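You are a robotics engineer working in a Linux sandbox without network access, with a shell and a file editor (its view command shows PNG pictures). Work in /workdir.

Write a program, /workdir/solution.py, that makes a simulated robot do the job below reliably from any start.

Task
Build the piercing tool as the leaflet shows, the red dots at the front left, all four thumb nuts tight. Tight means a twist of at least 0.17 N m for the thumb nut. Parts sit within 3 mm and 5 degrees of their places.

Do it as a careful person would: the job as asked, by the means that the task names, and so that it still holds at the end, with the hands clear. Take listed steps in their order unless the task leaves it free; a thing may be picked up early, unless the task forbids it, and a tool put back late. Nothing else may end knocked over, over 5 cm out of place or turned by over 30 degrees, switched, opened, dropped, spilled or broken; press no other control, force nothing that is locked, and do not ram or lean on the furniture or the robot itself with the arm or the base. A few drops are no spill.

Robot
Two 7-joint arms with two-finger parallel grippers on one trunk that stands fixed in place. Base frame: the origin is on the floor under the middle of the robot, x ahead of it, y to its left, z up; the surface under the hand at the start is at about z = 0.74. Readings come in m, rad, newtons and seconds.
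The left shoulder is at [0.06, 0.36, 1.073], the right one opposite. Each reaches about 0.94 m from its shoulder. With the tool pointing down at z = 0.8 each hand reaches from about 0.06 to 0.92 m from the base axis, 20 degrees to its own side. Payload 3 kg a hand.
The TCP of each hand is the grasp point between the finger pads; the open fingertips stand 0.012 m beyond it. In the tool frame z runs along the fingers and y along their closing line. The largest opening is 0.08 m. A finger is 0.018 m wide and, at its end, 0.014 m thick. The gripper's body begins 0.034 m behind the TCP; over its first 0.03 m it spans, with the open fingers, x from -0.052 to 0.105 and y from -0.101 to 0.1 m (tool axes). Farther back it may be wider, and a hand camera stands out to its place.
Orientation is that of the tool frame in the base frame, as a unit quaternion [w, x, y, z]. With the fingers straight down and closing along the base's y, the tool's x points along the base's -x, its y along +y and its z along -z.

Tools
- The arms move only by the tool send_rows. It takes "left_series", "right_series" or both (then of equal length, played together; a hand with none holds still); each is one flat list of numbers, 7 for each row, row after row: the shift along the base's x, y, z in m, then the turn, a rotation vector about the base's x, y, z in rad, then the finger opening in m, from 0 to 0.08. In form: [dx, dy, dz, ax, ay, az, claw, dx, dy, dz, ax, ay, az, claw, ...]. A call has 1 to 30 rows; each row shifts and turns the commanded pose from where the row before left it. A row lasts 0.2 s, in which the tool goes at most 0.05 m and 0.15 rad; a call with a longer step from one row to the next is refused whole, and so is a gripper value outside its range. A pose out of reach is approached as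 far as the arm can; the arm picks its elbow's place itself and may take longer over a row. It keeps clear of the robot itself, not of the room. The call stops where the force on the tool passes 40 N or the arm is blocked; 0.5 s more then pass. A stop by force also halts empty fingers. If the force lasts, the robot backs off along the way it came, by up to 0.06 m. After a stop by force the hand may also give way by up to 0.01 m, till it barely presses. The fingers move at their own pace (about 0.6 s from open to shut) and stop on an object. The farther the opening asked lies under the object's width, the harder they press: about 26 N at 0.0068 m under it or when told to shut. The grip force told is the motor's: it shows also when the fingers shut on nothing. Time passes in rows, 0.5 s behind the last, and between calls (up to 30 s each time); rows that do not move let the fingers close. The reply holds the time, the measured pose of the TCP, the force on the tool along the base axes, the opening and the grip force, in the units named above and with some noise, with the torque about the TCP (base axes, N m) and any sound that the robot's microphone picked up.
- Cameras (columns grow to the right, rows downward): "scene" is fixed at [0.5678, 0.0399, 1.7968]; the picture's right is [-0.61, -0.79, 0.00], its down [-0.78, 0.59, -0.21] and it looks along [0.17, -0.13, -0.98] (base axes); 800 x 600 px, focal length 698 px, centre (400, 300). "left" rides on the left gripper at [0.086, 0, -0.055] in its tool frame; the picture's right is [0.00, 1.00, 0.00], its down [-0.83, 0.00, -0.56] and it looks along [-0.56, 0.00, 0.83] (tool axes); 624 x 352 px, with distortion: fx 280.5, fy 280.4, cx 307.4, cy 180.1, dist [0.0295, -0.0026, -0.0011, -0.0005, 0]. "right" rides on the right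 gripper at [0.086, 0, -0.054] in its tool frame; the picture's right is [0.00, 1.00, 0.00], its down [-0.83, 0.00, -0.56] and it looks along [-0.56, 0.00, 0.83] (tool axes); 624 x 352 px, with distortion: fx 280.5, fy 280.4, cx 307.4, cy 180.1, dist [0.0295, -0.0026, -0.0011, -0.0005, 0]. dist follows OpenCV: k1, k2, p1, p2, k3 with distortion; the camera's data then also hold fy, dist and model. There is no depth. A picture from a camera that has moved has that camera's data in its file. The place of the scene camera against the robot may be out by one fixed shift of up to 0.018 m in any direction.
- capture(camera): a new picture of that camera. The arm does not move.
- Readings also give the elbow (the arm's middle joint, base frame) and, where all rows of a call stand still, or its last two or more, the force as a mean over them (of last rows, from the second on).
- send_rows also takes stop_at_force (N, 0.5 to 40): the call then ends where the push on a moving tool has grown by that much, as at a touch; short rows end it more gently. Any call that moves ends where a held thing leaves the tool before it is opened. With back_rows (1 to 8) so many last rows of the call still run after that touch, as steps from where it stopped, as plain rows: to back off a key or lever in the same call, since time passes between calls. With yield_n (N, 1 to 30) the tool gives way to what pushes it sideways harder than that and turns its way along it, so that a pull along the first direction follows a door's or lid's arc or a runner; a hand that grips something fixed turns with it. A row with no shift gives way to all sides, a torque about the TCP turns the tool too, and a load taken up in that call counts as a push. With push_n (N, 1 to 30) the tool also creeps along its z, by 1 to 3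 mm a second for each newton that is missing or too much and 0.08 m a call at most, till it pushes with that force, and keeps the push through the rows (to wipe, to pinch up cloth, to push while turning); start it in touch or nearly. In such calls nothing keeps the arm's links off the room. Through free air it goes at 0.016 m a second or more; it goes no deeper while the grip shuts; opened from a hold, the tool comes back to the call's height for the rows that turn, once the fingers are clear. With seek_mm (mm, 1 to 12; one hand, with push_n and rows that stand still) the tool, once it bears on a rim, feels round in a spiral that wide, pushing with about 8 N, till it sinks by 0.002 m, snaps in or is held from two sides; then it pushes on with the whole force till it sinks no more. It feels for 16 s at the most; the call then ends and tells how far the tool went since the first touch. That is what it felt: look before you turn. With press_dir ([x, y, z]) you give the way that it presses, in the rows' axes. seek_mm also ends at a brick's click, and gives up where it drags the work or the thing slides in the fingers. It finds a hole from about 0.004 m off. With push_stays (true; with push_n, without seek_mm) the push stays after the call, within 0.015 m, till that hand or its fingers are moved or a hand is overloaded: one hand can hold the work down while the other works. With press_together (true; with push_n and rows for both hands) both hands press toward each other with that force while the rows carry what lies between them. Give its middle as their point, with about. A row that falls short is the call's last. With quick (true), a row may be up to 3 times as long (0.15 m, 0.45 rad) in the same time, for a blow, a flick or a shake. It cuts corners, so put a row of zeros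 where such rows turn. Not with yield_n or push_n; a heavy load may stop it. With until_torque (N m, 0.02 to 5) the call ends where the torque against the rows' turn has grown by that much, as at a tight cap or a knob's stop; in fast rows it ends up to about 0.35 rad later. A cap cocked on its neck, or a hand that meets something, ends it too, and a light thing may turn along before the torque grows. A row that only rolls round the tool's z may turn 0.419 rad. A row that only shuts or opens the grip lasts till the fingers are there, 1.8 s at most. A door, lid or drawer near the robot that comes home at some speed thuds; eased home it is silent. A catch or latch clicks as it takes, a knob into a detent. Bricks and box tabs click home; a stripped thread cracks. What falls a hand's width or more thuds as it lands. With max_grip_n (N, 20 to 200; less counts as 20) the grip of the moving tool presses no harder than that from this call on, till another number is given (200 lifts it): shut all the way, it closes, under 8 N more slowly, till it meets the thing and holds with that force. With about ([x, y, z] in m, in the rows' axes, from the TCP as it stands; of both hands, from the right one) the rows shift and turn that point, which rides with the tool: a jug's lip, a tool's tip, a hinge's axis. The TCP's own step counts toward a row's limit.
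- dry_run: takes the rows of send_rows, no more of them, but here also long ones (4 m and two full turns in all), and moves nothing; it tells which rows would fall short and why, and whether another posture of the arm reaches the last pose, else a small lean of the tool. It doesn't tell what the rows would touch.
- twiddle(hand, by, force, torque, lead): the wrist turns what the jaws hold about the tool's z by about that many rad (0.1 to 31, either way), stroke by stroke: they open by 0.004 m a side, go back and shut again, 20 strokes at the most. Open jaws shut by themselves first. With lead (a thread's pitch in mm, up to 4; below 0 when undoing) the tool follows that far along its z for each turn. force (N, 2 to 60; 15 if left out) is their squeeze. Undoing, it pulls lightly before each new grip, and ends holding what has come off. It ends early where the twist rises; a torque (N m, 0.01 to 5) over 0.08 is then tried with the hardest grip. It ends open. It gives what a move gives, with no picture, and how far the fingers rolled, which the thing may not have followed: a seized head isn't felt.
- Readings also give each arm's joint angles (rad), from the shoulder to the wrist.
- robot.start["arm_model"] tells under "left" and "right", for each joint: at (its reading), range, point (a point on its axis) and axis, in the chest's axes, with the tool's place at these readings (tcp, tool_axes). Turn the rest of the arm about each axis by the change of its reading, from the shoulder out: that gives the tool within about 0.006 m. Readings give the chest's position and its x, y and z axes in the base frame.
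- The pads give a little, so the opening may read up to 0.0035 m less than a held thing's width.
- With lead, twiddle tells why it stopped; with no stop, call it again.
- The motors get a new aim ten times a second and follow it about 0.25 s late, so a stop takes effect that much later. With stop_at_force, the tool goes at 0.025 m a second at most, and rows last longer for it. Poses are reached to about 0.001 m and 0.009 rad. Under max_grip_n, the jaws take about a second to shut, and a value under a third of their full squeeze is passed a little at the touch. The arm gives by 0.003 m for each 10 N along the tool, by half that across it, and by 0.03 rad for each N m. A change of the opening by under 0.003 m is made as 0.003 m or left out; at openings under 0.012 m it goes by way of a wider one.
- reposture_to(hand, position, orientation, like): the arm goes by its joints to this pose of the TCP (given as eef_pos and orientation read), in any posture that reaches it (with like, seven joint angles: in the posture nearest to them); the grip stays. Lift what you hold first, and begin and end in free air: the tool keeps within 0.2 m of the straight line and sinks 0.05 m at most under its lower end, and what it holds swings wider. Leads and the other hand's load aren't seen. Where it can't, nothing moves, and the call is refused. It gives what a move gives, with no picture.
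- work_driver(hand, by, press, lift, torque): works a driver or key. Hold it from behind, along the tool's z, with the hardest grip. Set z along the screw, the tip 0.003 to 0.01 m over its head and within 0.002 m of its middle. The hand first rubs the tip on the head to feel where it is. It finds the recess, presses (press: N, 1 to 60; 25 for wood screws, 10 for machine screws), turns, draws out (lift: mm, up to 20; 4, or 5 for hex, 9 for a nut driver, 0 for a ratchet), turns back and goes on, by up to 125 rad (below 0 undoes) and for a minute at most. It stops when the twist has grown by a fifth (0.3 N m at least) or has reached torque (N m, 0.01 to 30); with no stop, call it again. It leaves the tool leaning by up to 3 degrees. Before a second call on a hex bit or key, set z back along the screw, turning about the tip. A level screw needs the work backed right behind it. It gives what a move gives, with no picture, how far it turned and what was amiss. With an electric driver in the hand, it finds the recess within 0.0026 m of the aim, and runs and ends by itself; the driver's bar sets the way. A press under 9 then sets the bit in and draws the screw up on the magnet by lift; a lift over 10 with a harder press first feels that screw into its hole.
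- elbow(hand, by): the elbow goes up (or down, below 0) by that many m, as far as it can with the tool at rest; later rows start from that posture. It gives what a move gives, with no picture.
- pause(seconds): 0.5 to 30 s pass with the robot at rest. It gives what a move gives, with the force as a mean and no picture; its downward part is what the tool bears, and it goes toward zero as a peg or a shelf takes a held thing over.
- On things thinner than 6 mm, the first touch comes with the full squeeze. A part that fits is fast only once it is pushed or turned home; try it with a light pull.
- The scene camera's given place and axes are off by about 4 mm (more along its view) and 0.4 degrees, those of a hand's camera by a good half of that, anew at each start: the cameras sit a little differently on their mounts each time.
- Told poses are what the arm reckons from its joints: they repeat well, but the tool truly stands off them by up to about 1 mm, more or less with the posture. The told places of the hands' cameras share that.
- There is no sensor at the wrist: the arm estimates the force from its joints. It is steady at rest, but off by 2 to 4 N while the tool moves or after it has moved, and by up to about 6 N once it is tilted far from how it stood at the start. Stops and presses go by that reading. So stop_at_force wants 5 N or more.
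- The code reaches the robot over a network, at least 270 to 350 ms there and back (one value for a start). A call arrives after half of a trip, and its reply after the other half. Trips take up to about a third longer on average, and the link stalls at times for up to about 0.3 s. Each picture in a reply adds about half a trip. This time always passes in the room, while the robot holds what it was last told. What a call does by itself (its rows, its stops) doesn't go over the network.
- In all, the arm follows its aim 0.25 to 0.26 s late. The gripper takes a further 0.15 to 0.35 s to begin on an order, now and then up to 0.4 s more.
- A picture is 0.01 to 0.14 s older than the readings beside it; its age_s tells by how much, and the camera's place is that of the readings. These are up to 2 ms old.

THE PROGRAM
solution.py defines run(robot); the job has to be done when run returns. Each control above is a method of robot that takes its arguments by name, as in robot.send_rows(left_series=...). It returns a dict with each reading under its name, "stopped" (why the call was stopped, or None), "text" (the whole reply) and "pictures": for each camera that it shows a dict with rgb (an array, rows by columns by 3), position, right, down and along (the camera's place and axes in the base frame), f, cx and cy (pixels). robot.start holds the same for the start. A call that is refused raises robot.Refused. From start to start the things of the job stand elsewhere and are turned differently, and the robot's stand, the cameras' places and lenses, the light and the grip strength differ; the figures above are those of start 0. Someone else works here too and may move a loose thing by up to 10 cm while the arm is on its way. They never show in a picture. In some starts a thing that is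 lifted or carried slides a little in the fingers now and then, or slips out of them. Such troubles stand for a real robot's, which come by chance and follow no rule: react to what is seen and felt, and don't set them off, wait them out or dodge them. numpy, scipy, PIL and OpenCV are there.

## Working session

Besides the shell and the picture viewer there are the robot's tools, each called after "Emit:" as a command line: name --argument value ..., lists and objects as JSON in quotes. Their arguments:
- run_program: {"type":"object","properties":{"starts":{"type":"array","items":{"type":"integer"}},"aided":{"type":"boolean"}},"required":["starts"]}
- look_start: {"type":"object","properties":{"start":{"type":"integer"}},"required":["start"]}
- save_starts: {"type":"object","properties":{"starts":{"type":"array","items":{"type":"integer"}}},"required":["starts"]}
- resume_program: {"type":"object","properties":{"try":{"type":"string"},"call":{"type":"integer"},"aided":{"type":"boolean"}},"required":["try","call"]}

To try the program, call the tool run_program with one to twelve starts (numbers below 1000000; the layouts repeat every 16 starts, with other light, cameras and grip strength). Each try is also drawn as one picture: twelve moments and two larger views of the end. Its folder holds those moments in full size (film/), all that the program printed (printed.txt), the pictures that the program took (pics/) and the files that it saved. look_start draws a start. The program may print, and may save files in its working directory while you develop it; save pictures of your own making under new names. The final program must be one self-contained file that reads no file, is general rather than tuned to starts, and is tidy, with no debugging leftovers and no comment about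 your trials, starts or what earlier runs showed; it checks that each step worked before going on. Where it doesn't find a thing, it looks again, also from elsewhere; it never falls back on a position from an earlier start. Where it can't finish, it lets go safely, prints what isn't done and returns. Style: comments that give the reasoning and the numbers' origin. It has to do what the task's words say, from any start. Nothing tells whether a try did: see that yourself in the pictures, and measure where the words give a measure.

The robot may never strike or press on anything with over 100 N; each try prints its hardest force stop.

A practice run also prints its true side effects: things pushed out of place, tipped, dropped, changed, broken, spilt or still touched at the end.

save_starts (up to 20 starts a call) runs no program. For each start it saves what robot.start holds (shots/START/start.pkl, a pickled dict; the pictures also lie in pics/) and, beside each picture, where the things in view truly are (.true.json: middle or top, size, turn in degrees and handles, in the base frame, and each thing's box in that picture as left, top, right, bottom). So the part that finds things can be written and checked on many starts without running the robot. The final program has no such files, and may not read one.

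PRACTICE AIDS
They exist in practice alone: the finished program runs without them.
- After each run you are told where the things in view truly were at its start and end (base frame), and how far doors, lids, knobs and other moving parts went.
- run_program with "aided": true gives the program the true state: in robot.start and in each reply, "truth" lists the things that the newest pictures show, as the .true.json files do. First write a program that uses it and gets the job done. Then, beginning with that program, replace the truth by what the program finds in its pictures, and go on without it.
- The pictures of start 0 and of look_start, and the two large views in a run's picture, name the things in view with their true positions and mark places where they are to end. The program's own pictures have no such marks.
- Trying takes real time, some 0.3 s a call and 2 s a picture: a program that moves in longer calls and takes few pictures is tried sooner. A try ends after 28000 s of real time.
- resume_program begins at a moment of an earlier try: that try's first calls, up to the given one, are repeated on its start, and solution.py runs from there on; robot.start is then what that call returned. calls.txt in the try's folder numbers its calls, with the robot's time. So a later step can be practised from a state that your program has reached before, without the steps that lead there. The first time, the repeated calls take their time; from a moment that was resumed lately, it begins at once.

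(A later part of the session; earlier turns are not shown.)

View /workdir/runs/071_start164/film.png

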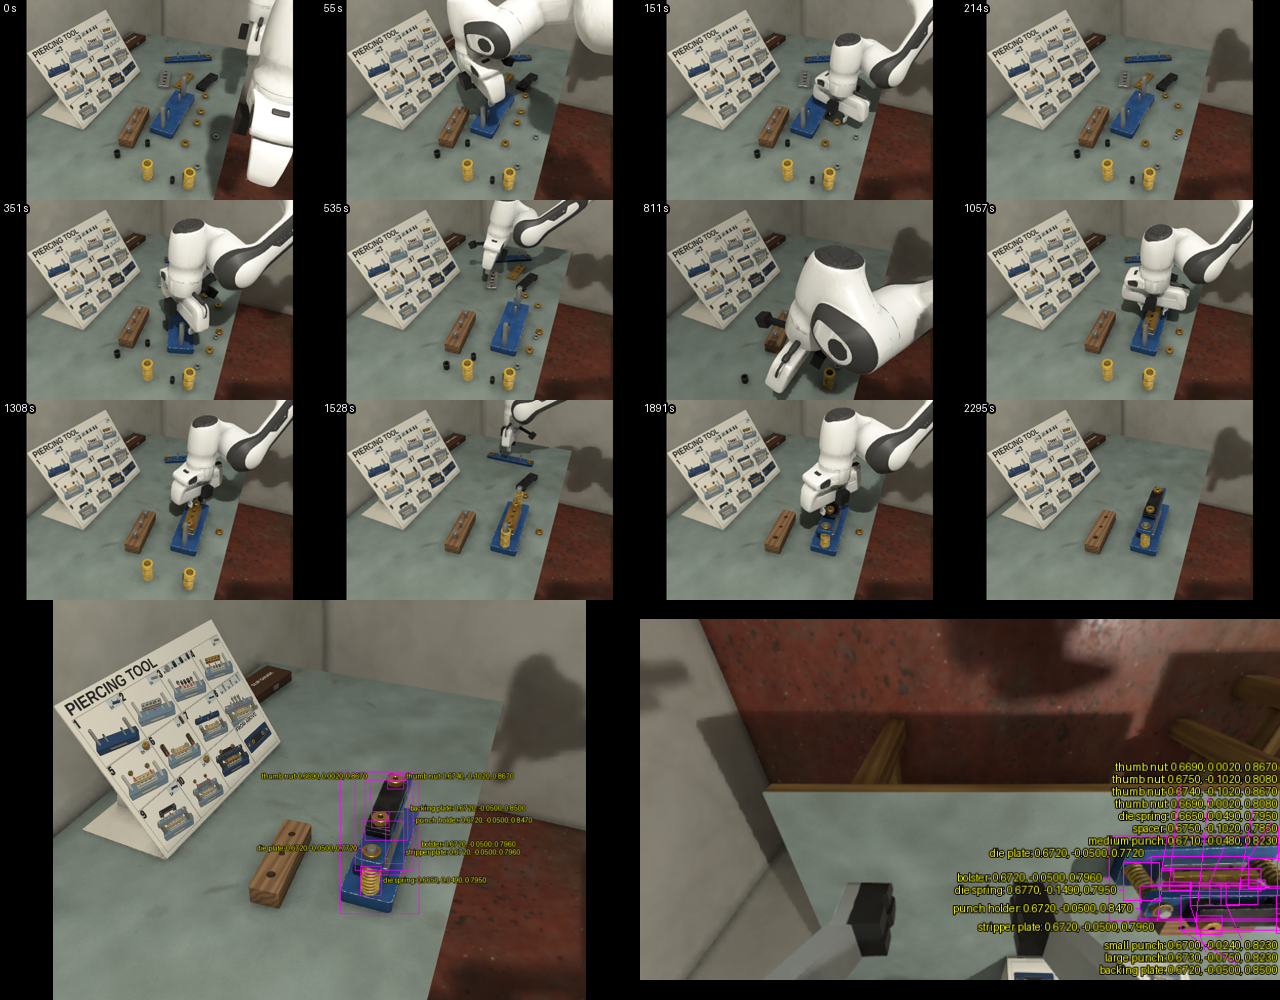

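Emit:
run_program --starts '[166,167,168,169,170]'

```text
start 166: the program ran to its end; ended at 2053 s after 954 calls; force stops 0; side effects: none; picture: runs/072_start166/film.png
truly, at the start (base frame, m): bolster middle [0.773, -0.11, 0.796], turned -73.0 degrees; die plate middle [0.93, -0.306, 0.747], turned -87.0 degrees; small die button middle [0.753, 0.143, 0.751], turned -58.0 degrees; small punch middle [0.911, 0.162, 0.773], turned -127.0 degrees; medium die button middle [0.803, 0.048, 0.751], turned -101.0 degrees; medium punch middle [0.881, 0.121, 0.773], turned -127.0 degrees; large die button middle [0.648, 0.003, 0.751], turned -87.0 degrees; large punch middle [0.941, 0.202, 0.773], turned -127.0 degrees; spacer middle [0.804, 0.11, 0.746], turned -88.0 degrees; spacer middle [0.697, 0.074, 0.746], turned -91.0 degrees; stripper plate middle [0.816, -0.345, 0.745], turned -82.0 degrees; die spring middle [0.598, 0.227, 0.77], turned -76.0 degrees; die spring middle [0.741, 0.232, 0.77], turned -110.0 degrees; punch holder middle [0.751, -0.479, 0.761], turned 2.0 degrees; backing plate middle [0.713, -0.339, 0.75], turned -87.0 degrees; thumb nut middle [0.614, -0.04, 0.747], turned -74.0 degrees
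truly, at the end (base frame, m): bolster middle [0.69, -0.049, 0.796], turned -86.0 degrees; die plate middle [0.69, -0.049, 0.772], turned -86.0 degrees; small punch middle [0.688, -0.023, 0.823], turned -27.0 degrees; medium punch middle [0.69, -0.047, 0.823], turned -64.0 degrees; large punch middle [0.692, -0.074, 0.823], turned 122.0 degrees; spacer middle [0.686, 0.003, 0.785], turned -108.0 degrees; spacer middle [0.693, -0.101, 0.785], turned 93.0 degrees; stripper plate middle [0.689, -0.049, 0.796], turned -86.0 degrees; die spring middle [0.683, 0.051, 0.795], turned -85.0 degrees; die spring middle [0.697, -0.147, 0.795], turned 87.0 degrees; punch holder middle [0.69, -0.049, 0.847], turned -86.0 degrees; backing plate middle [0.69, -0.049, 0.85], turned -86.0 degrees; thumb nut middle [0.693, -0.101, 0.808], turned -107.0 degrees; thumb nut middle [0.693, -0.101, 0.867], turned 24.0 degrees; thumb nut middle [0.686, 0.003, 0.808], turned -31.0 degrees; thumb nut middle [0.686, 0.003, 0.867], turned 9.0 degrees
in place: die plate
in place: small die button
in place: medium die button
in place: large die button
in place: left spacer
setback: what was held has slipped out
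in place: right spacer
in place: stripper plate
in place: lower left thumb nut
in place: lower right thumb nut
in place: left die spring
in place: right die spring
in place: punch holder
in place: small punch
in place: medium punch
in place: large punch
in place: backing plate
setback: what was held has slipped out
in place: upper left thumb nut
in place: upper right thumb nut
all is built

start 167: the program ran to its end; ended at 1868 s after 831 calls; force stops 0; side effects: none; picture: runs/072_start167/film.png
truly, at the start (base frame, m): bolster middle [0.797, -0.103, 0.796], turned -61.0 degrees; die plate middle [0.868, -0.315, 0.747], turned -84.0 degrees; small die button middle [0.672, 0.067, 0.751], turned -92.0 degrees; small punch middle [0.868, 0.134, 0.773], turned -96.0 degrees; medium die button middle [0.744, 0.095, 0.751], turned -89.0 degrees; medium punch middle [0.863, 0.085, 0.773], turned -96.0 degrees; large die button middle [0.771, 0.136, 0.751], turned -56.0 degrees; large punch middle [0.873, 0.184, 0.773], turned -96.0 degrees; spacer middle [0.735, 0.048, 0.746], turned -110.0 degrees; spacer middle [0.665, 0.158, 0.746], turned -89.0 degrees; stripper plate middle [0.763, -0.317, 0.745], turned -110.0 degrees; die spring middle [0.653, 0.107, 0.77], turned -93.0 degrees; die spring middle [0.8, 0.252, 0.77], turned -95.0 degrees; punch holder middle [0.821, -0.483, 0.761], turned -18.0 degrees; backing plate middle [0.639, -0.307, 0.75], turned -87.0 degrees; thumb nut middle [0.622, -0.025, 0.747], turned -62.0 degrees
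truly, at the end (base frame, m): bolster middle [0.691, -0.051, 0.796], turned -86.0 degrees; die plate middle [0.691, -0.051, 0.772], turned -85.0 degrees; small punch middle [0.689, -0.025, 0.823], turned -1.0 degrees; medium punch middle [0.69, -0.049, 0.823], turned -15.0 degrees; large punch middle [0.692, -0.076, 0.823], turned -45.0 degrees; spacer middle [0.687, 0.0, 0.785], turned -140.0 degrees; spacer middle [0.695, -0.103, 0.785], turned 61.0 degrees; stripper plate middle [0.691, -0.052, 0.796], turned -86.0 degrees; die spring middle [0.682, 0.047, 0.795], turned -94.0 degrees; die spring middle [0.698, -0.149, 0.795], turned 124.0 degrees; punch holder middle [0.691, -0.051, 0.847], turned -86.0 degrees; backing plate middle [0.691, -0.051, 0.85], turned -86.0 degrees; thumb nut middle [0.687, 0.001, 0.808], turned -100.0 degrees; thumb nut middle [0.695, -0.103, 0.808], turned -108.0 degrees; thumb nut middle [0.695, -0.103, 0.867], turned -11.0 degrees; thumb nut middle [0.687, 0.001, 0.867], turned -22.0 degrees
in place: die plate
in place: small die button
in place: medium die button
in place: large die button
in place: left spacer
in place: right spacer
in place: stripper plate
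in place: lower left thumb nut
in place: lower right thumb nut
in place: left die spring
in place: right die spring
in place: punch holder
in place: small punch
in place: medium punch
in place: large punch
in place: backing plate
in place: upper left thumb nut
setback: what was held has slipped out
in place: upper right thumb nut
all is built

start 168: the program ran to its end; ended at 1727 s after 752 calls; force stops 0; side effects: none; picture: runs/072_start168/film.png
truly, at the start (base frame, m): bolster middle [0.755, -0.094, 0.796], turned -100.0 degrees; die plate middle [0.895, -0.211, 0.747], turned -103.0 degrees; small die button middle [0.673, 0.057, 0.751], turned -58.0 degrees; small punch middle [0.88, 0.047, 0.773], turned -101.0 degrees; medium die button middle [0.79, 0.077, 0.751], turned -89.0 degrees; medium punch middle [0.87, -0.002, 0.773], turned -101.0 degrees; large die button middle [0.812, 0.126, 0.751], turned -95.0 degrees; large punch middle [0.89, 0.096, 0.773], turned -101.0 degrees; spacer middle [0.754, 0.123, 0.746], turned -99.0 degrees; spacer middle [0.647, 0.131, 0.746], turned -77.0 degrees; stripper plate middle [0.77, -0.367, 0.745], turned -94.0 degrees; die spring middle [0.834, 0.2, 0.77], turned -51.0 degrees; die spring middle [0.708, 0.175, 0.77], turned -114.0 degrees; punch holder middle [0.776, -0.514, 0.761], turned -19.0 degrees; backing plate middle [0.642, -0.36, 0.75], turned -101.0 degrees; thumb nut middle [0.618, -0.129, 0.747], turned -68.0 degrees
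truly, at the end (base frame, m): bolster middle [0.692, -0.048, 0.796], turned -87.0 degrees; die plate middle [0.692, -0.048, 0.772], turned -87.0 degrees; small punch middle [0.691, -0.022, 0.823], turned -3.0 degrees; medium punch middle [0.692, -0.046, 0.823], turned -25.0 degrees; large punch middle [0.694, -0.073, 0.823], turned -45.0 degrees; spacer middle [0.695, -0.1, 0.785], turned 83.0 degrees; stripper plate middle [0.692, -0.048, 0.796], turned -87.0 degrees; die spring middle [0.698, -0.146, 0.795], turned -142.0 degrees; die spring middle [0.687, 0.052, 0.795], turned -125.0 degrees; punch holder middle [0.692, -0.048, 0.847], turned -87.0 degrees; backing plate middle [0.692, -0.048, 0.85], turned -87.0 degrees; thumb nut middle [0.689, 0.004, 0.808], turned 41.0 degrees; thumb nut middle [0.695, -0.099, 0.808], turned 2.0 degrees; thumb nut middle [0.695, -0.1, 0.867], turned 19.0 degrees; thumb nut middle [0.689, 0.004, 0.867], turned -29.0 degrees
in place: die plate
in place: small die button
in place: medium die button
in place: large die button
in place: left spacer
in place: right spacer
in place: stripper plate
in place: lower left thumb nut
in place: lower right thumb nut
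in place: left die spring
in place: right die spring
in place: punch holder
in place: small punch
in place: medium punch
in place: large punch
in place: backing plate
in place: upper left thumb nut
in place: upper right thumb nut
all is built

start 169: the program ran to its end; ended at 1913 s after 847 calls; force stops 0; side effects: none; picture: runs/072_start169/film.png
truly, at the start (base frame, m): bolster middle [0.823, -0.123, 0.796], turned -83.0 degrees; die plate middle [0.923, -0.347, 0.747], turned -82.0 degrees; small die button middle [0.776, 0.069, 0.751], turned -101.0 degrees; small punch middle [0.898, 0.128, 0.773], turned -73.0 degrees; medium die button middle [0.702, 0.015, 0.751], turned -99.0 degrees; medium punch middle [0.912, 0.08, 0.773], turned -73.0 degrees; large die button middle [0.82, 0.151, 0.751], turned -66.0 degrees; large punch middle [0.883, 0.176, 0.773], turned -73.0 degrees; spacer middle [0.624, 0.012, 0.746], turned -57.0 degrees; spacer middle [0.741, 0.131, 0.746], turned -56.0 degrees; stripper plate middle [0.854, -0.338, 0.745], turned -87.0 degrees; die spring middle [0.709, 0.257, 0.77], turned -119.0 degrees; die spring middle [0.647, 0.223, 0.77], turned -64.0 degrees; punch holder middle [0.793, -0.51, 0.761], turned 24.0 degrees; backing plate middle [0.666, -0.351, 0.75], turned -111.0 degrees; thumb nut middle [0.621, -0.144, 0.747], turned -99.0 degrees
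truly, at the end (base frame, m): bolster middle [0.696, -0.049, 0.796], turned -88.0 degrees; die plate middle [0.696, -0.049, 0.772], turned -88.0 degrees; small punch middle [0.695, -0.023, 0.823], turned 36.0 degrees; medium punch middle [0.696, -0.047, 0.823], turned 4.0 degrees; large punch middle [0.697, -0.074, 0.823], turned -28.0 degrees; spacer middle [0.698, -0.101, 0.785], turned 64.0 degrees; stripper plate middle [0.696, -0.049, 0.796], turned -88.0 degrees; die spring middle [0.7, -0.147, 0.795], turned 69.0 degrees; die spring middle [0.692, 0.051, 0.795], turned -74.0 degrees; punch holder middle [0.696, -0.049, 0.847], turned -88.0 degrees; backing plate middle [0.696, -0.049, 0.85], turned -88.0 degrees; thumb nut middle [0.694, 0.003, 0.808], turned -3.0 degrees; thumb nut middle [0.694, 0.003, 0.867], turned 54.0 degrees; thumb nut middle [0.698, -0.101, 0.867], turned -152.0 degrees; thumb nut middle [0.698, -0.101, 0.808], turned -60.0 degrees
in place: die plate
in place: small die button
in place: medium die button
in place: large die button
in place: left spacer
in place: right spacer
in place: stripper plate
in place: lower left thumb nut
in place: lower right thumb nut
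in place: left die spring
in place: right die spring
in place: punch holder
in place: small punch
in place: medium punch
in place: large punch
in place: backing plate
in place: upper left thumb nut
in place: upper right thumb nut
all is built

start 170: the program ran to its end; ended at 1768 s after 764 calls; force stops 0; side effects: none; picture: runs/072_start170/film.png
truly, at the start (base frame, m): bolster middle [0.77, -0.12, 0.796], turned -105.0 degrees; die plate middle [0.923, -0.286, 0.747], turned -101.0 degrees; small die button middle [0.673, 0.108, 0.751], turned -85.0 degrees; small punch middle [0.885, 0.131, 0.773], turned -57.0 degrees; medium die button middle [0.784, 0.11, 0.751], turned -120.0 degrees; medium punch middle [0.913, 0.09, 0.773], turned -57.0 degrees; large die button middle [0.718, 0.164, 0.751], turned -85.0 degrees; large punch middle [0.858, 0.173, 0.773], turned -57.0 degrees; spacer middle [0.717, 0.072, 0.746], turned -83.0 degrees; spacer middle [0.667, 0.01, 0.746], turned -77.0 degrees; stripper plate middle [0.785, -0.385, 0.745], turned -84.0 degrees; die spring middle [0.589, 0.144, 0.77], turned -123.0 degrees; die spring middle [0.662, 0.176, 0.77], turned -89.0 degrees; punch holder middle [0.701, -0.51, 0.761], turned 3.0 degrees; backing plate middle [0.634, -0.342, 0.75], turned -89.0 degrees; thumb nut middle [0.628, -0.032, 0.747], turned -89.0 degrees
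truly, at the end (base frame, m): bolster middle [0.694, -0.048, 0.796], turned -88.0 degrees; die plate middle [0.694, -0.049, 0.772], turned -88.0 degrees; small punch middle [0.694, -0.022, 0.823], turned 52.0 degrees; medium punch middle [0.694, -0.046, 0.823], turned 19.0 degrees; large punch middle [0.695, -0.073, 0.823], turned -81.0 degrees; spacer middle [0.696, -0.101, 0.785], turned -133.0 degrees; stripper plate middle [0.694, -0.049, 0.796], turned -88.0 degrees; die spring middle [0.697, -0.146, 0.795], turned 86.0 degrees; die spring middle [0.692, 0.051, 0.795], turned -99.0 degrees; punch holder middle [0.694, -0.049, 0.847], turned -89.0 degrees; backing plate middle [0.694, -0.048, 0.85], turned -89.0 degrees; thumb nut middle [0.693, 0.003, 0.867], turned 24.0 degrees; thumb nut middle [0.693, 0.003, 0.808], turned 13.0 degrees; thumb nut middle [0.696, -0.1, 0.808], turned -42.0 degrees; thumb nut middle [0.695, -0.101, 0.867], turned 13.0 degrees
in place: die plate
in place: small die button
in place: medium die button
in place: large die button
in place: left spacer
in place: right spacer
in place: stripper plate
in place: lower left thumb nut
in place: lower right thumb nut
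in place: left die spring
in place: right die spring
in place: punch holder
in place: small punch
in place: medium punch
in place: large punch
in place: backing plate
in place: upper left thumb nut
in place: upper right thumb nut
all is built
```

Emit:
run_program --starts '[171,172,173,174,175]'

```text
start 171: the program ran to its end; ended at 1797 s after 758 calls; force stops 0; side effects: none; picture: runs/073_start171/film.png
truly, at the start (base frame, m): bolster middle [0.814, -0.119, 0.796], turned -68.0 degrees; die plate middle [0.903, -0.364, 0.747], turned -96.0 degrees; small die button middle [0.804, 0.129, 0.751], turned -85.0 degrees; small punch middle [0.907, 0.131, 0.773], turned -85.0 degrees; medium die button middle [0.685, 0.008, 0.751], turned -66.0 degrees; medium punch middle [0.911, 0.082, 0.773], turned -85.0 degrees; large die button middle [0.83, 0.077, 0.751], turned -99.0 degrees; large punch middle [0.902, 0.181, 0.773], turned -85.0 degrees; spacer middle [0.625, 0.023, 0.746], turned -124.0 degrees; spacer middle [0.802, 0.173, 0.746], turned -75.0 degrees; stripper plate middle [0.774, -0.353, 0.745], turned -121.0 degrees; die spring middle [0.603, 0.117, 0.77], turned -106.0 degrees; die spring middle [0.711, 0.205, 0.77], turned -65.0 degrees; punch holder middle [0.822, -0.503, 0.761], turned -4.0 degrees; backing plate middle [0.658, -0.345, 0.75], turned -106.0 degrees; thumb nut middle [0.62, -0.031, 0.747], turned -85.0 degrees
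truly, at the end (base frame, m): bolster middle [0.695, -0.049, 0.796], turned -88.0 degrees; die plate middle [0.696, -0.049, 0.772], turned -88.0 degrees; small punch middle [0.695, -0.023, 0.823], turned 5.0 degrees; medium punch middle [0.695, -0.047, 0.823], turned -2.0 degrees; large punch middle [0.696, -0.074, 0.823], turned -23.0 degrees; spacer middle [0.697, -0.101, 0.785], turned -155.0 degrees; stripper plate middle [0.695, -0.049, 0.796], turned -89.0 degrees; die spring middle [0.692, 0.05, 0.795], turned -106.0 degrees; die spring middle [0.698, -0.147, 0.795], turned 135.0 degrees; punch holder middle [0.695, -0.049, 0.847], turned -88.0 degrees; backing plate middle [0.696, -0.049, 0.85], turned -88.0 degrees; thumb nut middle [0.697, -0.101, 0.808], turned -119.0 degrees; thumb nut middle [0.697, -0.101, 0.867], turned -51.0 degrees; thumb nut middle [0.694, 0.003, 0.867], turned 44.0 degrees; thumb nut middle [0.694, 0.003, 0.808], turned -91.0 degrees
in place: die plate
in place: small die button
in place: medium die button
in place: large die button
in place: left spacer
in place: right spacer
in place: stripper plate
in place: lower left thumb nut
in place: lower right thumb nut
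in place: left die spring
in place: right die spring
in place: punch holder
in place: small punch
in place: medium punch
in place: large punch
in place: backing plate
in place: upper left thumb nut
in place: upper right thumb nut
all is built

start 172: the program ran to its end; ended at 2164 s after 992 calls; force stops 0; side effects: none; picture: runs/073_start172/film.png
truly, at the start (base frame, m): bolster middle [0.822, -0.121, 0.796], turned -95.0 degrees; die plate middle [0.891, -0.338, 0.747], turned -60.0 degrees; small die button middle [0.745, 0.057, 0.751], turned -80.0 degrees; small punch middle [0.927, 0.137, 0.773], turned -100.0 degrees; medium die button middle [0.651, 0.07, 0.751], turned -79.0 degrees; medium punch middle [0.918, 0.088, 0.773], turned -100.0 degrees; large die button middle [0.767, 0.125, 0.751], turned -56.0 degrees; large punch middle [0.936, 0.186, 0.773], turned -100.0 degrees; spacer middle [0.798, 0.071, 0.746], turned -92.0 degrees; spacer middle [0.618, 0.033, 0.746], turned -109.0 degrees; stripper plate middle [0.775, -0.335, 0.745], turned -92.0 degrees; die spring middle [0.631, 0.224, 0.77], turned -71.0 degrees; die spring middle [0.71, 0.188, 0.77], turned -94.0 degrees; punch holder middle [0.797, -0.466, 0.761], turned -10.0 degrees; backing plate middle [0.691, -0.308, 0.75], turned -111.0 degrees; thumb nut middle [0.614, -0.166, 0.747], turned -71.0 degrees
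truly, at the end (base frame, m): bolster middle [0.697, -0.048, 0.796], turned -89.0 degrees; die plate middle [0.697, -0.049, 0.772], turned -89.0 degrees; small punch middle [0.697, -0.022, 0.823], turned -10.0 degrees; medium punch middle [0.697, -0.046, 0.823], turned -34.0 degrees; large punch middle [0.697, -0.073, 0.823], turned -44.0 degrees; spacer middle [0.698, -0.1, 0.785], turned -122.0 degrees; stripper plate middle [0.697, -0.049, 0.796], turned -89.0 degrees; die spring middle [0.699, -0.146, 0.795], turned 129.0 degrees; die spring middle [0.695, 0.052, 0.795], turned -103.0 degrees; punch holder middle [0.697, -0.049, 0.847], turned -89.0 degrees; backing plate middle [0.697, -0.049, 0.85], turned -89.0 degrees; thumb nut middle [0.698, -0.1, 0.808], turned 5.0 degrees; thumb nut middle [0.696, 0.003, 0.867], turned 51.0 degrees; thumb nut middle [0.696, 0.004, 0.808], turned -80.0 degrees; thumb nut middle [0.698, -0.101, 0.867], turned 6.0 degrees
setback: what was held has slipped out
in place: die plate
in place: small die button
in place: medium die button
in place: large die button
in place: left spacer
in place: right spacer
in place: stripper plate
in place: lower left thumb nut
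setback: what was held has slipped out
in place: lower right thumb nut
in place: left die spring
in place: right die spring
in place: punch holder
in place: small punch
setback: what was held has slipped out
in place: medium punch
in place: large punch
in place: backing plate
in place: upper left thumb nut
in place: upper right thumb nut
all is built

start 173: the program ran to its end; ended at 1736 s after 797 calls; force stops 0; side effects: none; picture: runs/073_start173/film.png
truly, at the start (base frame, m): bolster middle [0.819, -0.12, 0.796], turned -98.0 degrees; die plate middle [0.904, -0.352, 0.747], turned -60.0 degrees; small die button middle [0.668, 0.15, 0.751], turned -86.0 degrees; small punch middle [0.876, 0.114, 0.773], turned -107.0 degrees; medium die button middle [0.653, 0.038, 0.751], turned -123.0 degrees; medium punch middle [0.861, 0.066, 0.773], turned -107.0 degrees; large die button middle [0.719, 0.003, 0.751], turned -101.0 degrees; large punch middle [0.891, 0.162, 0.773], turned -107.0 degrees; spacer middle [0.769, 0.059, 0.746], turned -68.0 degrees; spacer middle [0.755, 0.108, 0.746], turned -81.0 degrees; stripper plate middle [0.764, -0.365, 0.745], turned -57.0 degrees; die spring middle [0.681, 0.214, 0.77], turned -66.0 degrees; die spring middle [0.761, 0.23, 0.77], turned -99.0 degrees; punch holder middle [0.676, -0.474, 0.761], turned 2.0 degrees; backing plate middle [0.615, -0.343, 0.75], turned -91.0 degrees; thumb nut middle [0.694, -0.038, 0.747], turned -81.0 degrees
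truly, at the end (base frame, m): bolster middle [0.706, -0.028, 0.796], turned -90.0 degrees; die plate middle [0.707, -0.028, 0.772], turned -90.0 degrees; small punch middle [0.706, -0.002, 0.823], turned -16.0 degrees; medium punch middle [0.707, -0.026, 0.823], turned -14.0 degrees; large punch middle [0.707, -0.053, 0.823], turned -37.0 degrees; spacer middle [0.707, -0.08, 0.785], turned 42.0 degrees; stripper plate middle [0.706, -0.028, 0.796], turned -90.0 degrees; die spring middle [0.706, 0.072, 0.795], turned -76.0 degrees; die spring middle [0.708, -0.126, 0.795], turned 101.0 degrees; punch holder middle [0.706, -0.028, 0.847], turned -90.0 degrees; backing plate middle [0.707, -0.028, 0.85], turned -90.0 degrees; thumb nut middle [0.706, 0.024, 0.867], turned 14.0 degrees; thumb nut middle [0.706, 0.024, 0.808], turned -156.0 degrees; thumb nut middle [0.707, -0.08, 0.808], turned 35.0 degrees; thumb nut middle [0.707, -0.08, 0.867], turned -33.0 degrees
in place: die plate
in place: small die button
in place: medium die button
in place: large die button
in place: left spacer
in place: right spacer
in place: stripper plate
in place: lower left thumb nut
in place: lower right thumb nut
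in place: left die spring
in place: right die spring
in place: punch holder
in place: small punch
in place: medium punch
in place: large punch
in place: backing plate
in place: upper left thumb nut
in place: upper right thumb nut
all is built

start 174: the program ran to its end; ended at 2193 s after 1000 calls; force stops 0; side effects: none; picture: runs/073_start174/film.png
truly, at the start (base frame, m): bolster middle [0.754, -0.14, 0.796], turned -89.0 degrees; die plate middle [0.884, -0.254, 0.747], turned -86.0 degrees; small die button middle [0.729, 0.209, 0.751], turned -82.0 degrees; small punch middle [0.861, 0.035, 0.773], turned -99.0 degrees; medium die button middle [0.785, 0.033, 0.751], turned -123.0 degrees; medium punch middle [0.854, -0.014, 0.773], turned -99.0 degrees; large die button middle [0.661, 0.031, 0.751], turned -66.0 degrees; large punch middle [0.869, 0.085, 0.773], turned -99.0 degrees; spacer middle [0.615, 0.014, 0.746], turned -94.0 degrees; spacer middle [0.603, 0.103, 0.746], turned -69.0 degrees; stripper plate middle [0.802, -0.343, 0.745], turned -77.0 degrees; die spring middle [0.603, 0.149, 0.77], turned -99.0 degrees; die spring middle [0.693, 0.169, 0.77], turned -97.0 degrees; punch holder middle [0.76, -0.493, 0.761], turned 17.0 degrees; backing plate middle [0.594, -0.335, 0.75], turned -89.0 degrees; thumb nut middle [0.615, -0.069, 0.747], turned -115.0 degrees
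truly, at the end (base frame, m): bolster middle [0.705, -0.026, 0.796], turned -88.0 degrees; die plate middle [0.705, -0.025, 0.772], turned -88.0 degrees; small punch middle [0.704, 0.0, 0.823], turned 1.0 degrees; medium punch middle [0.704, -0.024, 0.823], turned -14.0 degrees; large punch middle [0.706, -0.051, 0.823], turned -37.0 degrees; spacer middle [0.703, 0.027, 0.785], turned -133.0 degrees; spacer middle [0.562, 0.097, 0.746], turned -70.0 degrees; stripper plate middle [0.705, -0.025, 0.795], turned -88.0 degrees; die spring middle [0.708, -0.123, 0.795], turned 109.0 degrees; die spring middle [0.701, 0.074, 0.795], turned -107.0 degrees; punch holder middle [0.705, -0.025, 0.847], turned -88.0 degrees; backing plate middle [0.704, -0.026, 0.85], turned -88.0 degrees; thumb nut middle [0.707, -0.078, 0.808], turned 86.0 degrees; thumb nut middle [0.707, -0.077, 0.867], turned 34.0 degrees; thumb nut middle [0.703, 0.026, 0.808], turned -35.0 degrees; thumb nut middle [0.703, 0.027, 0.867], turned 2.0 degrees
setback: what was held has slipped out
setback: what was held has slipped out
in place: die plate
in place: small die button
in place: medium die button
in place: large die button
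in place: left spacer
setback: what was held has slipped out
in place: right spacer
in place: stripper plate
in place: lower left thumb nut
in place: lower right thumb nut
in place: left die spring
in place: right die spring
in place: punch holder
in place: small punch
in place: medium punch
in place: large punch
setback: what was held has slipped out
in place: backing plate
in place: upper left thumb nut
in place: upper right thumb nut
all is built

start 175: the program ran to its end; ended at 1749 s after 776 calls; force stops 0; side effects: none; picture: runs/073_start175/film.png
truly, at the start (base frame, m): bolster middle [0.806, -0.112, 0.796], turned -115.0 degrees; die plate middle [0.89, -0.319, 0.747], turned -121.0 degrees; small die button middle [0.768, 0.169, 0.751], turned -76.0 degrees; small punch middle [0.865, 0.146, 0.773], turned -116.0 degrees; medium die button middle [0.759, 0.055, 0.751], turned -88.0 degrees; medium punch middle [0.844, 0.101, 0.773], turned -116.0 degrees; large die button middle [0.767, 0.105, 0.751], turned -99.0 degrees; large punch middle [0.887, 0.191, 0.773], turned -116.0 degrees; spacer middle [0.681, 0.054, 0.746], turned -81.0 degrees; spacer middle [0.684, 0.143, 0.746], turned -107.0 degrees; stripper plate middle [0.741, -0.355, 0.745], turned -91.0 degrees; die spring middle [0.601, 0.14, 0.77], turned -108.0 degrees; die spring middle [0.674, 0.205, 0.77], turned -101.0 degrees; punch holder middle [0.87, -0.492, 0.761], turned 12.0 degrees; backing plate middle [0.617, -0.34, 0.75], turned -91.0 degrees; thumb nut middle [0.596, -0.07, 0.747], turned -84.0 degrees
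truly, at the end (base frame, m): bolster middle [0.682, -0.049, 0.796], turned -86.0 degrees; die plate middle [0.682, -0.049, 0.772], turned -86.0 degrees; small punch middle [0.68, -0.023, 0.823], turned -27.0 degrees; medium punch middle [0.682, -0.047, 0.823], turned -7.0 degrees; large punch middle [0.683, -0.074, 0.823], turned -44.0 degrees; spacer middle [0.685, -0.101, 0.785], turned 3.0 degrees; stripper plate middle [0.682, -0.049, 0.796], turned -87.0 degrees; die spring middle [0.689, -0.146, 0.795], turned 103.0 degrees; die spring middle [0.675, 0.05, 0.795], turned -111.0 degrees; punch holder middle [0.682, -0.049, 0.847], turned -86.0 degrees; backing plate middle [0.682, -0.049, 0.85], turned -86.0 degrees; thumb nut middle [0.678, 0.003, 0.808], turned 18.0 degrees; thumb nut middle [0.685, -0.101, 0.808], turned 66.0 degrees; thumb nut middle [0.679, 0.003, 0.867], turned -11.0 degrees; thumb nut middle [0.685, -0.101, 0.867], turned -14.0 degrees
in place: die plate
in place: small die button
in place: medium die button
in place: large die button
in place: left spacer
in place: right spacer
in place: stripper plate
in place: lower left thumb nut
in place: lower right thumb nut
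in place: left die spring
in place: right die spring
in place: punch holder
in place: small punch
in place: medium punch
in place: large punch
in place: backing plate
in place: upper left thumb nut
in place: upper right thumb nut
all is built
```

```bash
cd /workdir; md5sum solution.py; ls runs/072_start166; ls runs/072_start166/pics | wc -l; ls runs/072_start166/pics | sed -n '1,4p;$p'; head -c 600 runs/072_start166/pics/$(ls runs/072_start166/pics | grep json | sed -n 30p); grep -c twiddle runs/07[1-3]*/calls.txt
```

```text
4b63c57448134a6c55779ceb93d1ce83  solution.py
calls.txt
film
film.png
pics
printed.txt
solution.py
308
000_left.json
000_left.png
000_right.json
000_right.png
986_right.png
{"position": [0.6683, 0.1533, 0.8391], "right": [0.9384, 0.3456, -0.0021], "down": [0.2864, -0.7745, 0.564], "along": [0.1932, -0.5299, -0.8257], "f": 280.5, "cx": 307.4, "cy": 180.1, "fy": 280.4, "dist": [0.0295, -0.0026, -0.0011, -0.0005, 0], "model": "radial", "age_s": 0.085}runs/071_start160/calls.txt:4
runs/071_start161/calls.txt:4
runs/071_start162/calls.txt:4
runs/071_start163/calls.txt:4
runs/071_start164/calls.txt:4
runs/071_start165/calls.txt:4
runs/072_start166/calls.txt:4
runs/072_start167/calls.txt:4
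runs/072_start168/calls.txt:4
runs/072_start169/calls.txt:4
runs/072_start170/calls.txt:4
runs/073_start171/calls.txt:4
runs/073_start172/calls.txt:4
runs/073_start173/calls.txt:4
runs/073_start174/calls.txt:4
runs/073_start175/calls.txt:4
```

```bash
cd /workdir && md5sum solution.py dev/final_a.py && cat runs/073_start174/printed.txt && ls runs/073_start174 && ls runs/073_start174/pics | wc -l && wc -l runs/073_start174/calls.txt
```

```text
4b63c57448134a6c55779ceb93d1ce83  solution.py
4b63c57448134a6c55779ceb93d1ce83  dev/final_a.py
setback: what was held has slipped out
setback: what was held has slipped out
in place: die plate
in place: small die button
in place: medium die button
in place: large die button
in place: left spacer
setback: what was held has slipped out
in place: right spacer
in place: stripper plate
in place: lower left thumb nut
in place: lower right thumb nut
in place: left die spring
in place: right die spring
in place: punch holder
in place: small punch
in place: medium punch
in place: large punch
setback: what was held has slipped out
in place: backing plate
in place: upper left thumb nut
in place: upper right thumb nut
all is built
calls.txt
film
film.png
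pics
printed.txt
solution.py
364
1000 runs/073_start174/calls.txt
```

```bash
cd /workdir && cat src/80_assembling.py
```

```text
# ---------------------------------------------------------------- assembling

class Seat(NamedTuple):
    """Where a part belongs, in the bolster's frame."""
    shape: Shape
    x: float
    z: float
    entry: float  # the height of its underside when it first meets its stud, pillar or hole
    rest: float = 0  # how far above its seat it stays until it is pressed or screwed home

    @property
    def name(self):
        side = "" if abs(self.x) < STUDS[1] else "left " if self.x < 0 else "right "
        level = "" if self.shape is not NUT else "lower " if self.z < 100 else "upper "
        return level + side + self.shape.name


# The leaflet's order. Each height is the sum of the parts below; the studs end at 70 and 128 and
# the pillars at 112. A button's fit is tight for the last 7 mm; a thread is 7.5 mm long.
SEATS = [
    Seat(DIE_PLATE, 0, 25, entry=70),
    *[Seat(button, x, 25, entry=39, rest=7) for button, x in zip(BUTTONS, STATIONS)],
    *[Seat(SPACER, x, 39, entry=70) for x in STUDS],
    Seat(STRIPPER, 0, 51, entry=70),
    *[Seat(NUT, x, 61, entry=70, rest=7.5) for x in STUDS],
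    *[Seat(SPRING, x, 25, entry=112) for x in PILLARS],
    Seat(HOLDER, 0, 86, entry=112),
    *[Seat(punch, x, 56, entry=100) for punch, x in zip(PUNCHES, STATIONS)],
    Seat(BACKING, 0, 100, entry=128),
    *[Seat(NUT, x, 119, entry=128, rest=7.5) for x in STUDS],
]
# The hand's told place is up to 1 mm off, so the tool may seem that far off the table.
NEARBY = np.array([5, 5, 0.7, 0.004, 0.004, 0.05])
SEATED = np.array([0.7, 0.7, 3, 0.02, 0.02, 0.01])
# Fingers on a lower nut clear the pillar while they close 33 degrees or more off the tool's axis.
STROKE = 110 * DEG
PITCH = 1.25  # M8
TIGHT = 0.18  # N m; the task asks for 0.17
ATTEMPTS = 15  # for each step; a fallen part may take several before it stands again
# A picture that shows next to nothing can upset the arithmetic, which is a setback like any other.
TROUBLES = (Setback, ArithmeticError, LookupError, ValueError, cv2.error)


@functools.cache
def built_up(count):
    """The bolster's shape with so many parts built in."""
    return built_up(count - 1).joined(*SEATS[count - 1][:3]) if count else BOLSTER


class Assembler(Arranger):
    """Building the tool up, part by part."""

    def place_of(self, seat):
        return self.bolster.pose @ flat(seat.x, 0, seat.z)

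    def stroke_start(self, arm):
        """The yaw at which the hand begins a stroke on a nut."""
        return heading(self.bolster.pose[:3, 0]) + (arm is self.right) * np.pi + STROKE / 2

    def seating_plan(self, arm, part, start, seat):
        yaw = self.stroke_start(arm) if seat.shape is NUT else None
        return self.plan(arm, part, start, shifted(self.place_of(seat), UP * seat.rest), yaw)

    def choose(self, seat):
        """An arm, a part for a seat, and the tool poses for taking it and for seating it."""
        for _ in range(10):
            parts = sorted(self.needed(seat.shape), key=lambda part: part.tilt)
            arms = self.arms_for(parts[0])
            if (seat.shape in BUTTONS and parts[0] in self.strays and np.sin(parts[0].tilt) < 0.1
                    and not self.check_ends(parts[0])):
                self.free(parts[0])
                continue
            for arm in arms:
                options = [(plan, part) for part in parts if not part.tumbled
                           and (plan := self.seating_plan(arm, part, part.pose, seat))]
                if options:
                    # What stands nearest to the tool goes first, before that grows taller.
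                    (_, taking, seating), part = max(options, key=lambda option: (
                        option[0][0] / 2 - min(self.bolster.gap_to(option[1].skin), 50)))
                    return arm, part, taking, seating
            # No one grip serves at both ends, so the part is put down on the way.
            self.free(parts[0], suits=lambda spot: any(
                self.seating_plan(arm, parts[0], spot, seat) for arm in arms))
        raise Setback(f"no hand can bring the {seat.name} to its seat")

    def sight_tool(self, view):
        """The tool's pose as one view has it, or None if too little of it shows there."""
        seen = Part(self.bolster.shape, self.bolster.pose)
        others = [part for part in self.parts if part is not self.bolster]
        fit([seen], [view], others, NEARBY, reaches=(5, 3, 2, 1.5))
        if support(seen, [view], others)[0] < 0.45:
            return None
        self.bolster.pose = flat(*seen.pose[:2, 3], TABLE, heading(seen.pose[:3, 0]))
        return seen.pose

    def aim_load(self, arm, seat, tool):
        """Hold the load over its seat and look at both; returns the tool pose that seats it."""
        for aside in (55, 75) if seat.shape is HOLDER else (0, 55):  # it hides all under it
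            hover = self.bolster.pose @ flat(seat.x, -aside, seat.entry + 9)
            self.travel(arm, self.tool_for(arm, hover, tool))
            view = arm.look()
            if self.measure_grip(arm, view) > 3.5 and aside:
                raise Setback(f"the {seat.name} has slid too far to be carried over the tool")
            if (pose := self.sight_tool(view)) is not None:
                return self.tool_for(arm, pose @ flat(seat.x, 0, seat.z), tool)
        raise Setback("the tool is not where it was")

    @staticmethod
    def probe(arm, over, offsets, depth, force):
        """Push the load straight down at offsets along and across the pads. Returns the first
        shift at which it sinks by the depth, or None."""
        for shift in np.dot(offsets, [np.cross(over[:3, 1], UP), over[:3, 1]]):
            arm.rise(over[2, 3] - arm.aim[2, 3])
            arm.settle(shifted(over, shift), within=0.6)
            arm.move(shifted(over, shift - (depth + 6) * UP), step=2, stop_at_force=force)
            if over[2, 3] - arm.pose[2, 3] > depth:
                return shift
        return None

    def draw_upright(self, arm, over):
        """A punch that leant in its stand leans between the pads too, by too little to be seen.
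        Its tip, which has 1.5 mm of play or more, feels for the hole, whose wall then rights it."""
        shift = self.probe(arm, over, [(3, 0), (-3, 0), (6, 0), (-6, 0)], depth=9, force=6)
        if shift is not None:
            inside = shifted(over, -15 * UP)
            arm.move(shifted(inside, -3 * unit(shift)), step=1, stop_at_force=10)
            arm.move(inside, step=1)

    def start_button(self, arm, over):
        """Rubbing a button over the rim could swivel it in the fingers, so it is only pushed.
        Its chamfer finds the hole from 1.1 mm off, and once it is 2.5 mm deep it stays there."""
        offsets = 1.3 * np.array([(0, 0), (1, 0), (-1, 0), (0, 1), (0, -1), (2, 0), (-2, 0)])
        if self.probe(arm, over, offsets, depth=5.5, force=12) is None:
            return False
        arm.rise(-5, step=1, stop_at_force=10)
        return True

    def lower(self, arm, seat, tool):
        """Lower the load until it rests; True if that is as deep as it should be."""
        def height():
            return arm.pose[2, 3] - tool[2, 3] - seat.rest

        over = shifted(tool, UP * (seat.entry - seat.z + 3))
        arm.move(shifted(over, UP * 4), step=12)
        if seat.shape in BUTTONS:
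            return self.start_button(arm, over)
        arm.settle(over, within=0.6)
        # A thread catches higher or lower, by its turn. A punch can only stick 5 mm up or more.
        slack = 3.3 if seat.shape in (NUT, *PUNCHES) else 2
        for _ in range(2):
            arm.move(shifted(tool, UP * (seat.rest - 3)), step=2, stop_at_force=6)
            if height() < 1.2:
                break
            if seat.shape in PUNCHES and arm.pose[2, 3] > over[2, 3] - 12:
                self.draw_upright(arm, over)
                continue
            arm.seek()
            tool = shifted(tool, (arm.pose - tool)[:3, 3] * (1, 1, 0))
            if height() < slack:
                break
        return height() < slack

    def shows_on(self, seat, highest, views):
        """Whether a part shows on its seat or up to so high above it, to the task's 3 mm."""
        others = [Part(built_up(SEATS.index(seat)), self.bolster.pose)]
        for height in np.unique([0, highest / 2, highest]):
            place = shifted(self.place_of(seat), UP * height)
            trial = Part(seat.shape, place)
            fit([trial], views, others, SEATED)
            edges, paint = support(trial, views, others)
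            # An empty seat bears out up to 0.4 of the part's edges, but not its colour as well.
            if edges > 0.3 and edges + paint / 2 > 0.6 and abs(trial.pose - place)[:3, 3].max() < 3:
                return True
        return False

    def confirm(self, arm, seat, height):
        """Look for a part on its seat from where the hand is, and if need be from other sides."""
        top = carry(self.place_of(seat), UP * (height + seat.shape.height))
        across = grip_axes_over(top, heading(self.bolster.pose[:3, 1]), 0)
        views = itertools.chain([arm.look()], self.close_views(arm, top, across, 15, (50, -50)))
        return any(self.shows_on(seat, height, [view]) for view in views)

    def deliver(self, seat):
        """Bring a part onto its seat, let go and see that it sits there; returns the part."""
        self.clear([self.bolster], [part for part in self.movable()
                                    if self.bolster.gap_to(part.skin) < 2])  # fallen onto it
        if seat.shape is HOLDER:
            self.clear([self.bolster], self.loose(NUT))  # it would bar the hand's way to these
        arm, part, taking, tool = self.choose(seat)
        self.take(arm, part, taking)
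        for _ in range(3):
            tool = self.aim_load(arm, seat, tool)
            if self.lower(arm, seat, tool) and arm.loaded:
                break
            arm.move(shifted(tool, UP * (seat.entry - seat.z + 7)), step=3, stop_at_force=15)
        else:
            raise Setback(f"the {seat.name} does not go onto its seat")
        if seat.shape is NUT:
            arm.rise(-1)  # a push of 2 N starts the thread
            arm.ratchet(STROKE, NUT.width + 7)
        part.pose = shifted(self.place_of(seat), UP * seat.rest)
        self.release(arm)
        if not self.confirm(arm, seat, seat.rest):
            self.note_lost(part)
            raise Setback(f"the {seat.name} does not show on its seat")
        return part

    def seated_already(self, seat):
        """The part that has got onto a seat in spite of a setback, or None."""
        def shows_elsewhere(part):
            return (part in self.parts and norm(part.pose[:3, 3] - place) > 12
                    and support(part, self.overview, self.parts)[0])

        place = self.place_of(seat)[:3, 3]
        if not (self.shows_on(seat, seat.rest, self.overview)
                and self.confirm(self.nearest_arm(place), seat, seat.rest)):
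            return None
        return min((part for part in self.parts + self.missing if part.shape is seat.shape),
                   key=shows_elsewhere)

    def install(self, seat):
        count = SEATS.index(seat)
        if self.bolster.shape is built_up(count):
            part = self.seated_already(seat) or self.deliver(seat)
            (self.parts if part in self.parts else self.missing).remove(part)
            self.bolster.shape = built_up(count + 1)
        if seat.shape in BUTTONS:
            self.press_home(seat)
        if seat.shape is NUT:
            self.tighten(seat)

    def note_empty(self, seat):
        """Take back that a seat has got its part, so that the part is searched for."""
        self.bolster.shape = built_up(SEATS.index(seat))
        self.parts.append(Part(seat.shape, self.place_of(seat)))
        self.note_lost(self.parts[-1])

    def nearest_arm(self, point):
        return min((self.left, self.right), key=lambda arm: norm(arm.aim[:3, 3] - point))

    def press_home(self, seat):
        """Press a button in with the shut fingertips; the grip alone slides at under 20 N."""
        top = carry(self.place_of(seat), UP * seat.shape.height)
        arm = self.nearest_arm(top)
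        # Palm and camera come below the pillars' tops; at 30 degrees both pass beside them.
        tool = grip_axes_over(top, self.stroke_start(arm) - STROKE / 2 + 30 * DEG, 0)
        for _ in range(2):
            self.travel(arm, shifted(tool, UP * 15), opening=0)
            arm.settle(shifted(tool, UP * 9), within=0.6)
            # The arm bends outward as it presses, which would jam the button: it gives way by
            # 0.4 mm for each newton that pushes it aside.
            for _ in range(22):
                stopped = arm.move(shifted(arm.aim, 0.4 * arm.force * (1, 1, 0) - 2 * UP))
                height = arm.pose[2, 3] - tool[2, 3]
                if stopped or arm.force[2] > 30 or (height < 0.8 and arm.force[2] > 22):
                    break
            pressed = stopped or arm.force[2] > 15
            arm.move(frame(arm.pose[:3, 3], tool[:3, :3]), shifted(tool, UP * 20), step=5)
            if pressed and abs(height) < 1.3:
                return
        if height < -4:
            self.note_empty(seat)
        if not pressed or abs(height) > 2.3:
            raise Setback(f"the {seat.name} stands {height:.1f} mm off its seat")

    def tighten(self, seat):
        """Run a nut down in strokes. Its last ones slip, which gives all the twist that the
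        fingers have (some 0.2 N m), and the wrist then has to feel the twist asked for."""
        point = carry(self.place_of(seat), UP * 8.3)  # the palm stays 3 mm above the pillars
        arm = self.nearest_arm(point)
        tool = grip_axes_over(point, self.stroke_start(arm), 0)
        self.travel(arm, shifted(tool, UP * 25), opening=NUT.width + SLACK)
        if arm.move(shifted(tool, UP * 6), step=4, stop_at_force=10):
            raise Setback(f"the fingers met something on the way to the {seat.name}")
        sink = 2 * PITCH * STROKE / (2 * np.pi)  # in a pair of strokes
        for height in np.arange(seat.rest - 2 * sink, -8 * sink, -sink):
            arm.move(shifted(tool, UP * max(height, 0.5)))
            if arm.ratchet(STROKE, NUT.width + 7):
                raise Setback(f"the hand was stopped at the {seat.name}")
            if height < -sink and arm.feels_twist(TIGHT):
                arm.move(shifted(tool, UP * 0.5))
                arm.ratchet(STROKE, NUT.width + 7)
                arm.rise(25)
                if self.confirm(arm, seat, 0):
                    return
                if not self.confirm(arm, seat, seat.rest):
                    self.note_empty(seat)
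                raise Setback(f"the {seat.name} does not show down on its seat")
        raise Setback(f"the {seat.name} does not get tight")

    def recover(self):
        for arm in (self.left, self.right):
            self.let_go(arm)
        for arm in (self.left, self.right):
            self.park(arm)

    def attempt(self, step, *arguments):
        """Do a step; after a setback, let go, look the table over anew and try again."""
        self.misgrips.clear()
        self.stuck.clear()
        for again in range(ATTEMPTS):
            try:
                if again:
                    self.recover()
                if again or not self.parts:
                    self.survey()
                return step(*arguments)
            except TROUBLES as trouble:
                print(f"setback: {trouble}")
        raise Setback(f"{ATTEMPTS} attempts have failed")

    def withdraw(self):
        """End with empty hands, well clear of the work."""
        for _ in range(3):
            try:
                return self.recover()
            except TROUBLES as trouble:
                print(f"while drawing back: {trouble}")


def run(robot):
    job, to_do = Assembler(robot), list(SEATS)
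    try:
        job.attempt(job.bring_bolster)
        job.attempt(job.bring_stand)
        while to_do:
            job.attempt(job.install, to_do[0])
            print(f"in place: {to_do.pop(0).name}")
    except Setback as setback:
        print(f"giving up: {setback}")
    finally:
        print("not done: " + ", ".join(seat.name for seat in to_do) if to_do else "all is built")
        job.withdraw()
```

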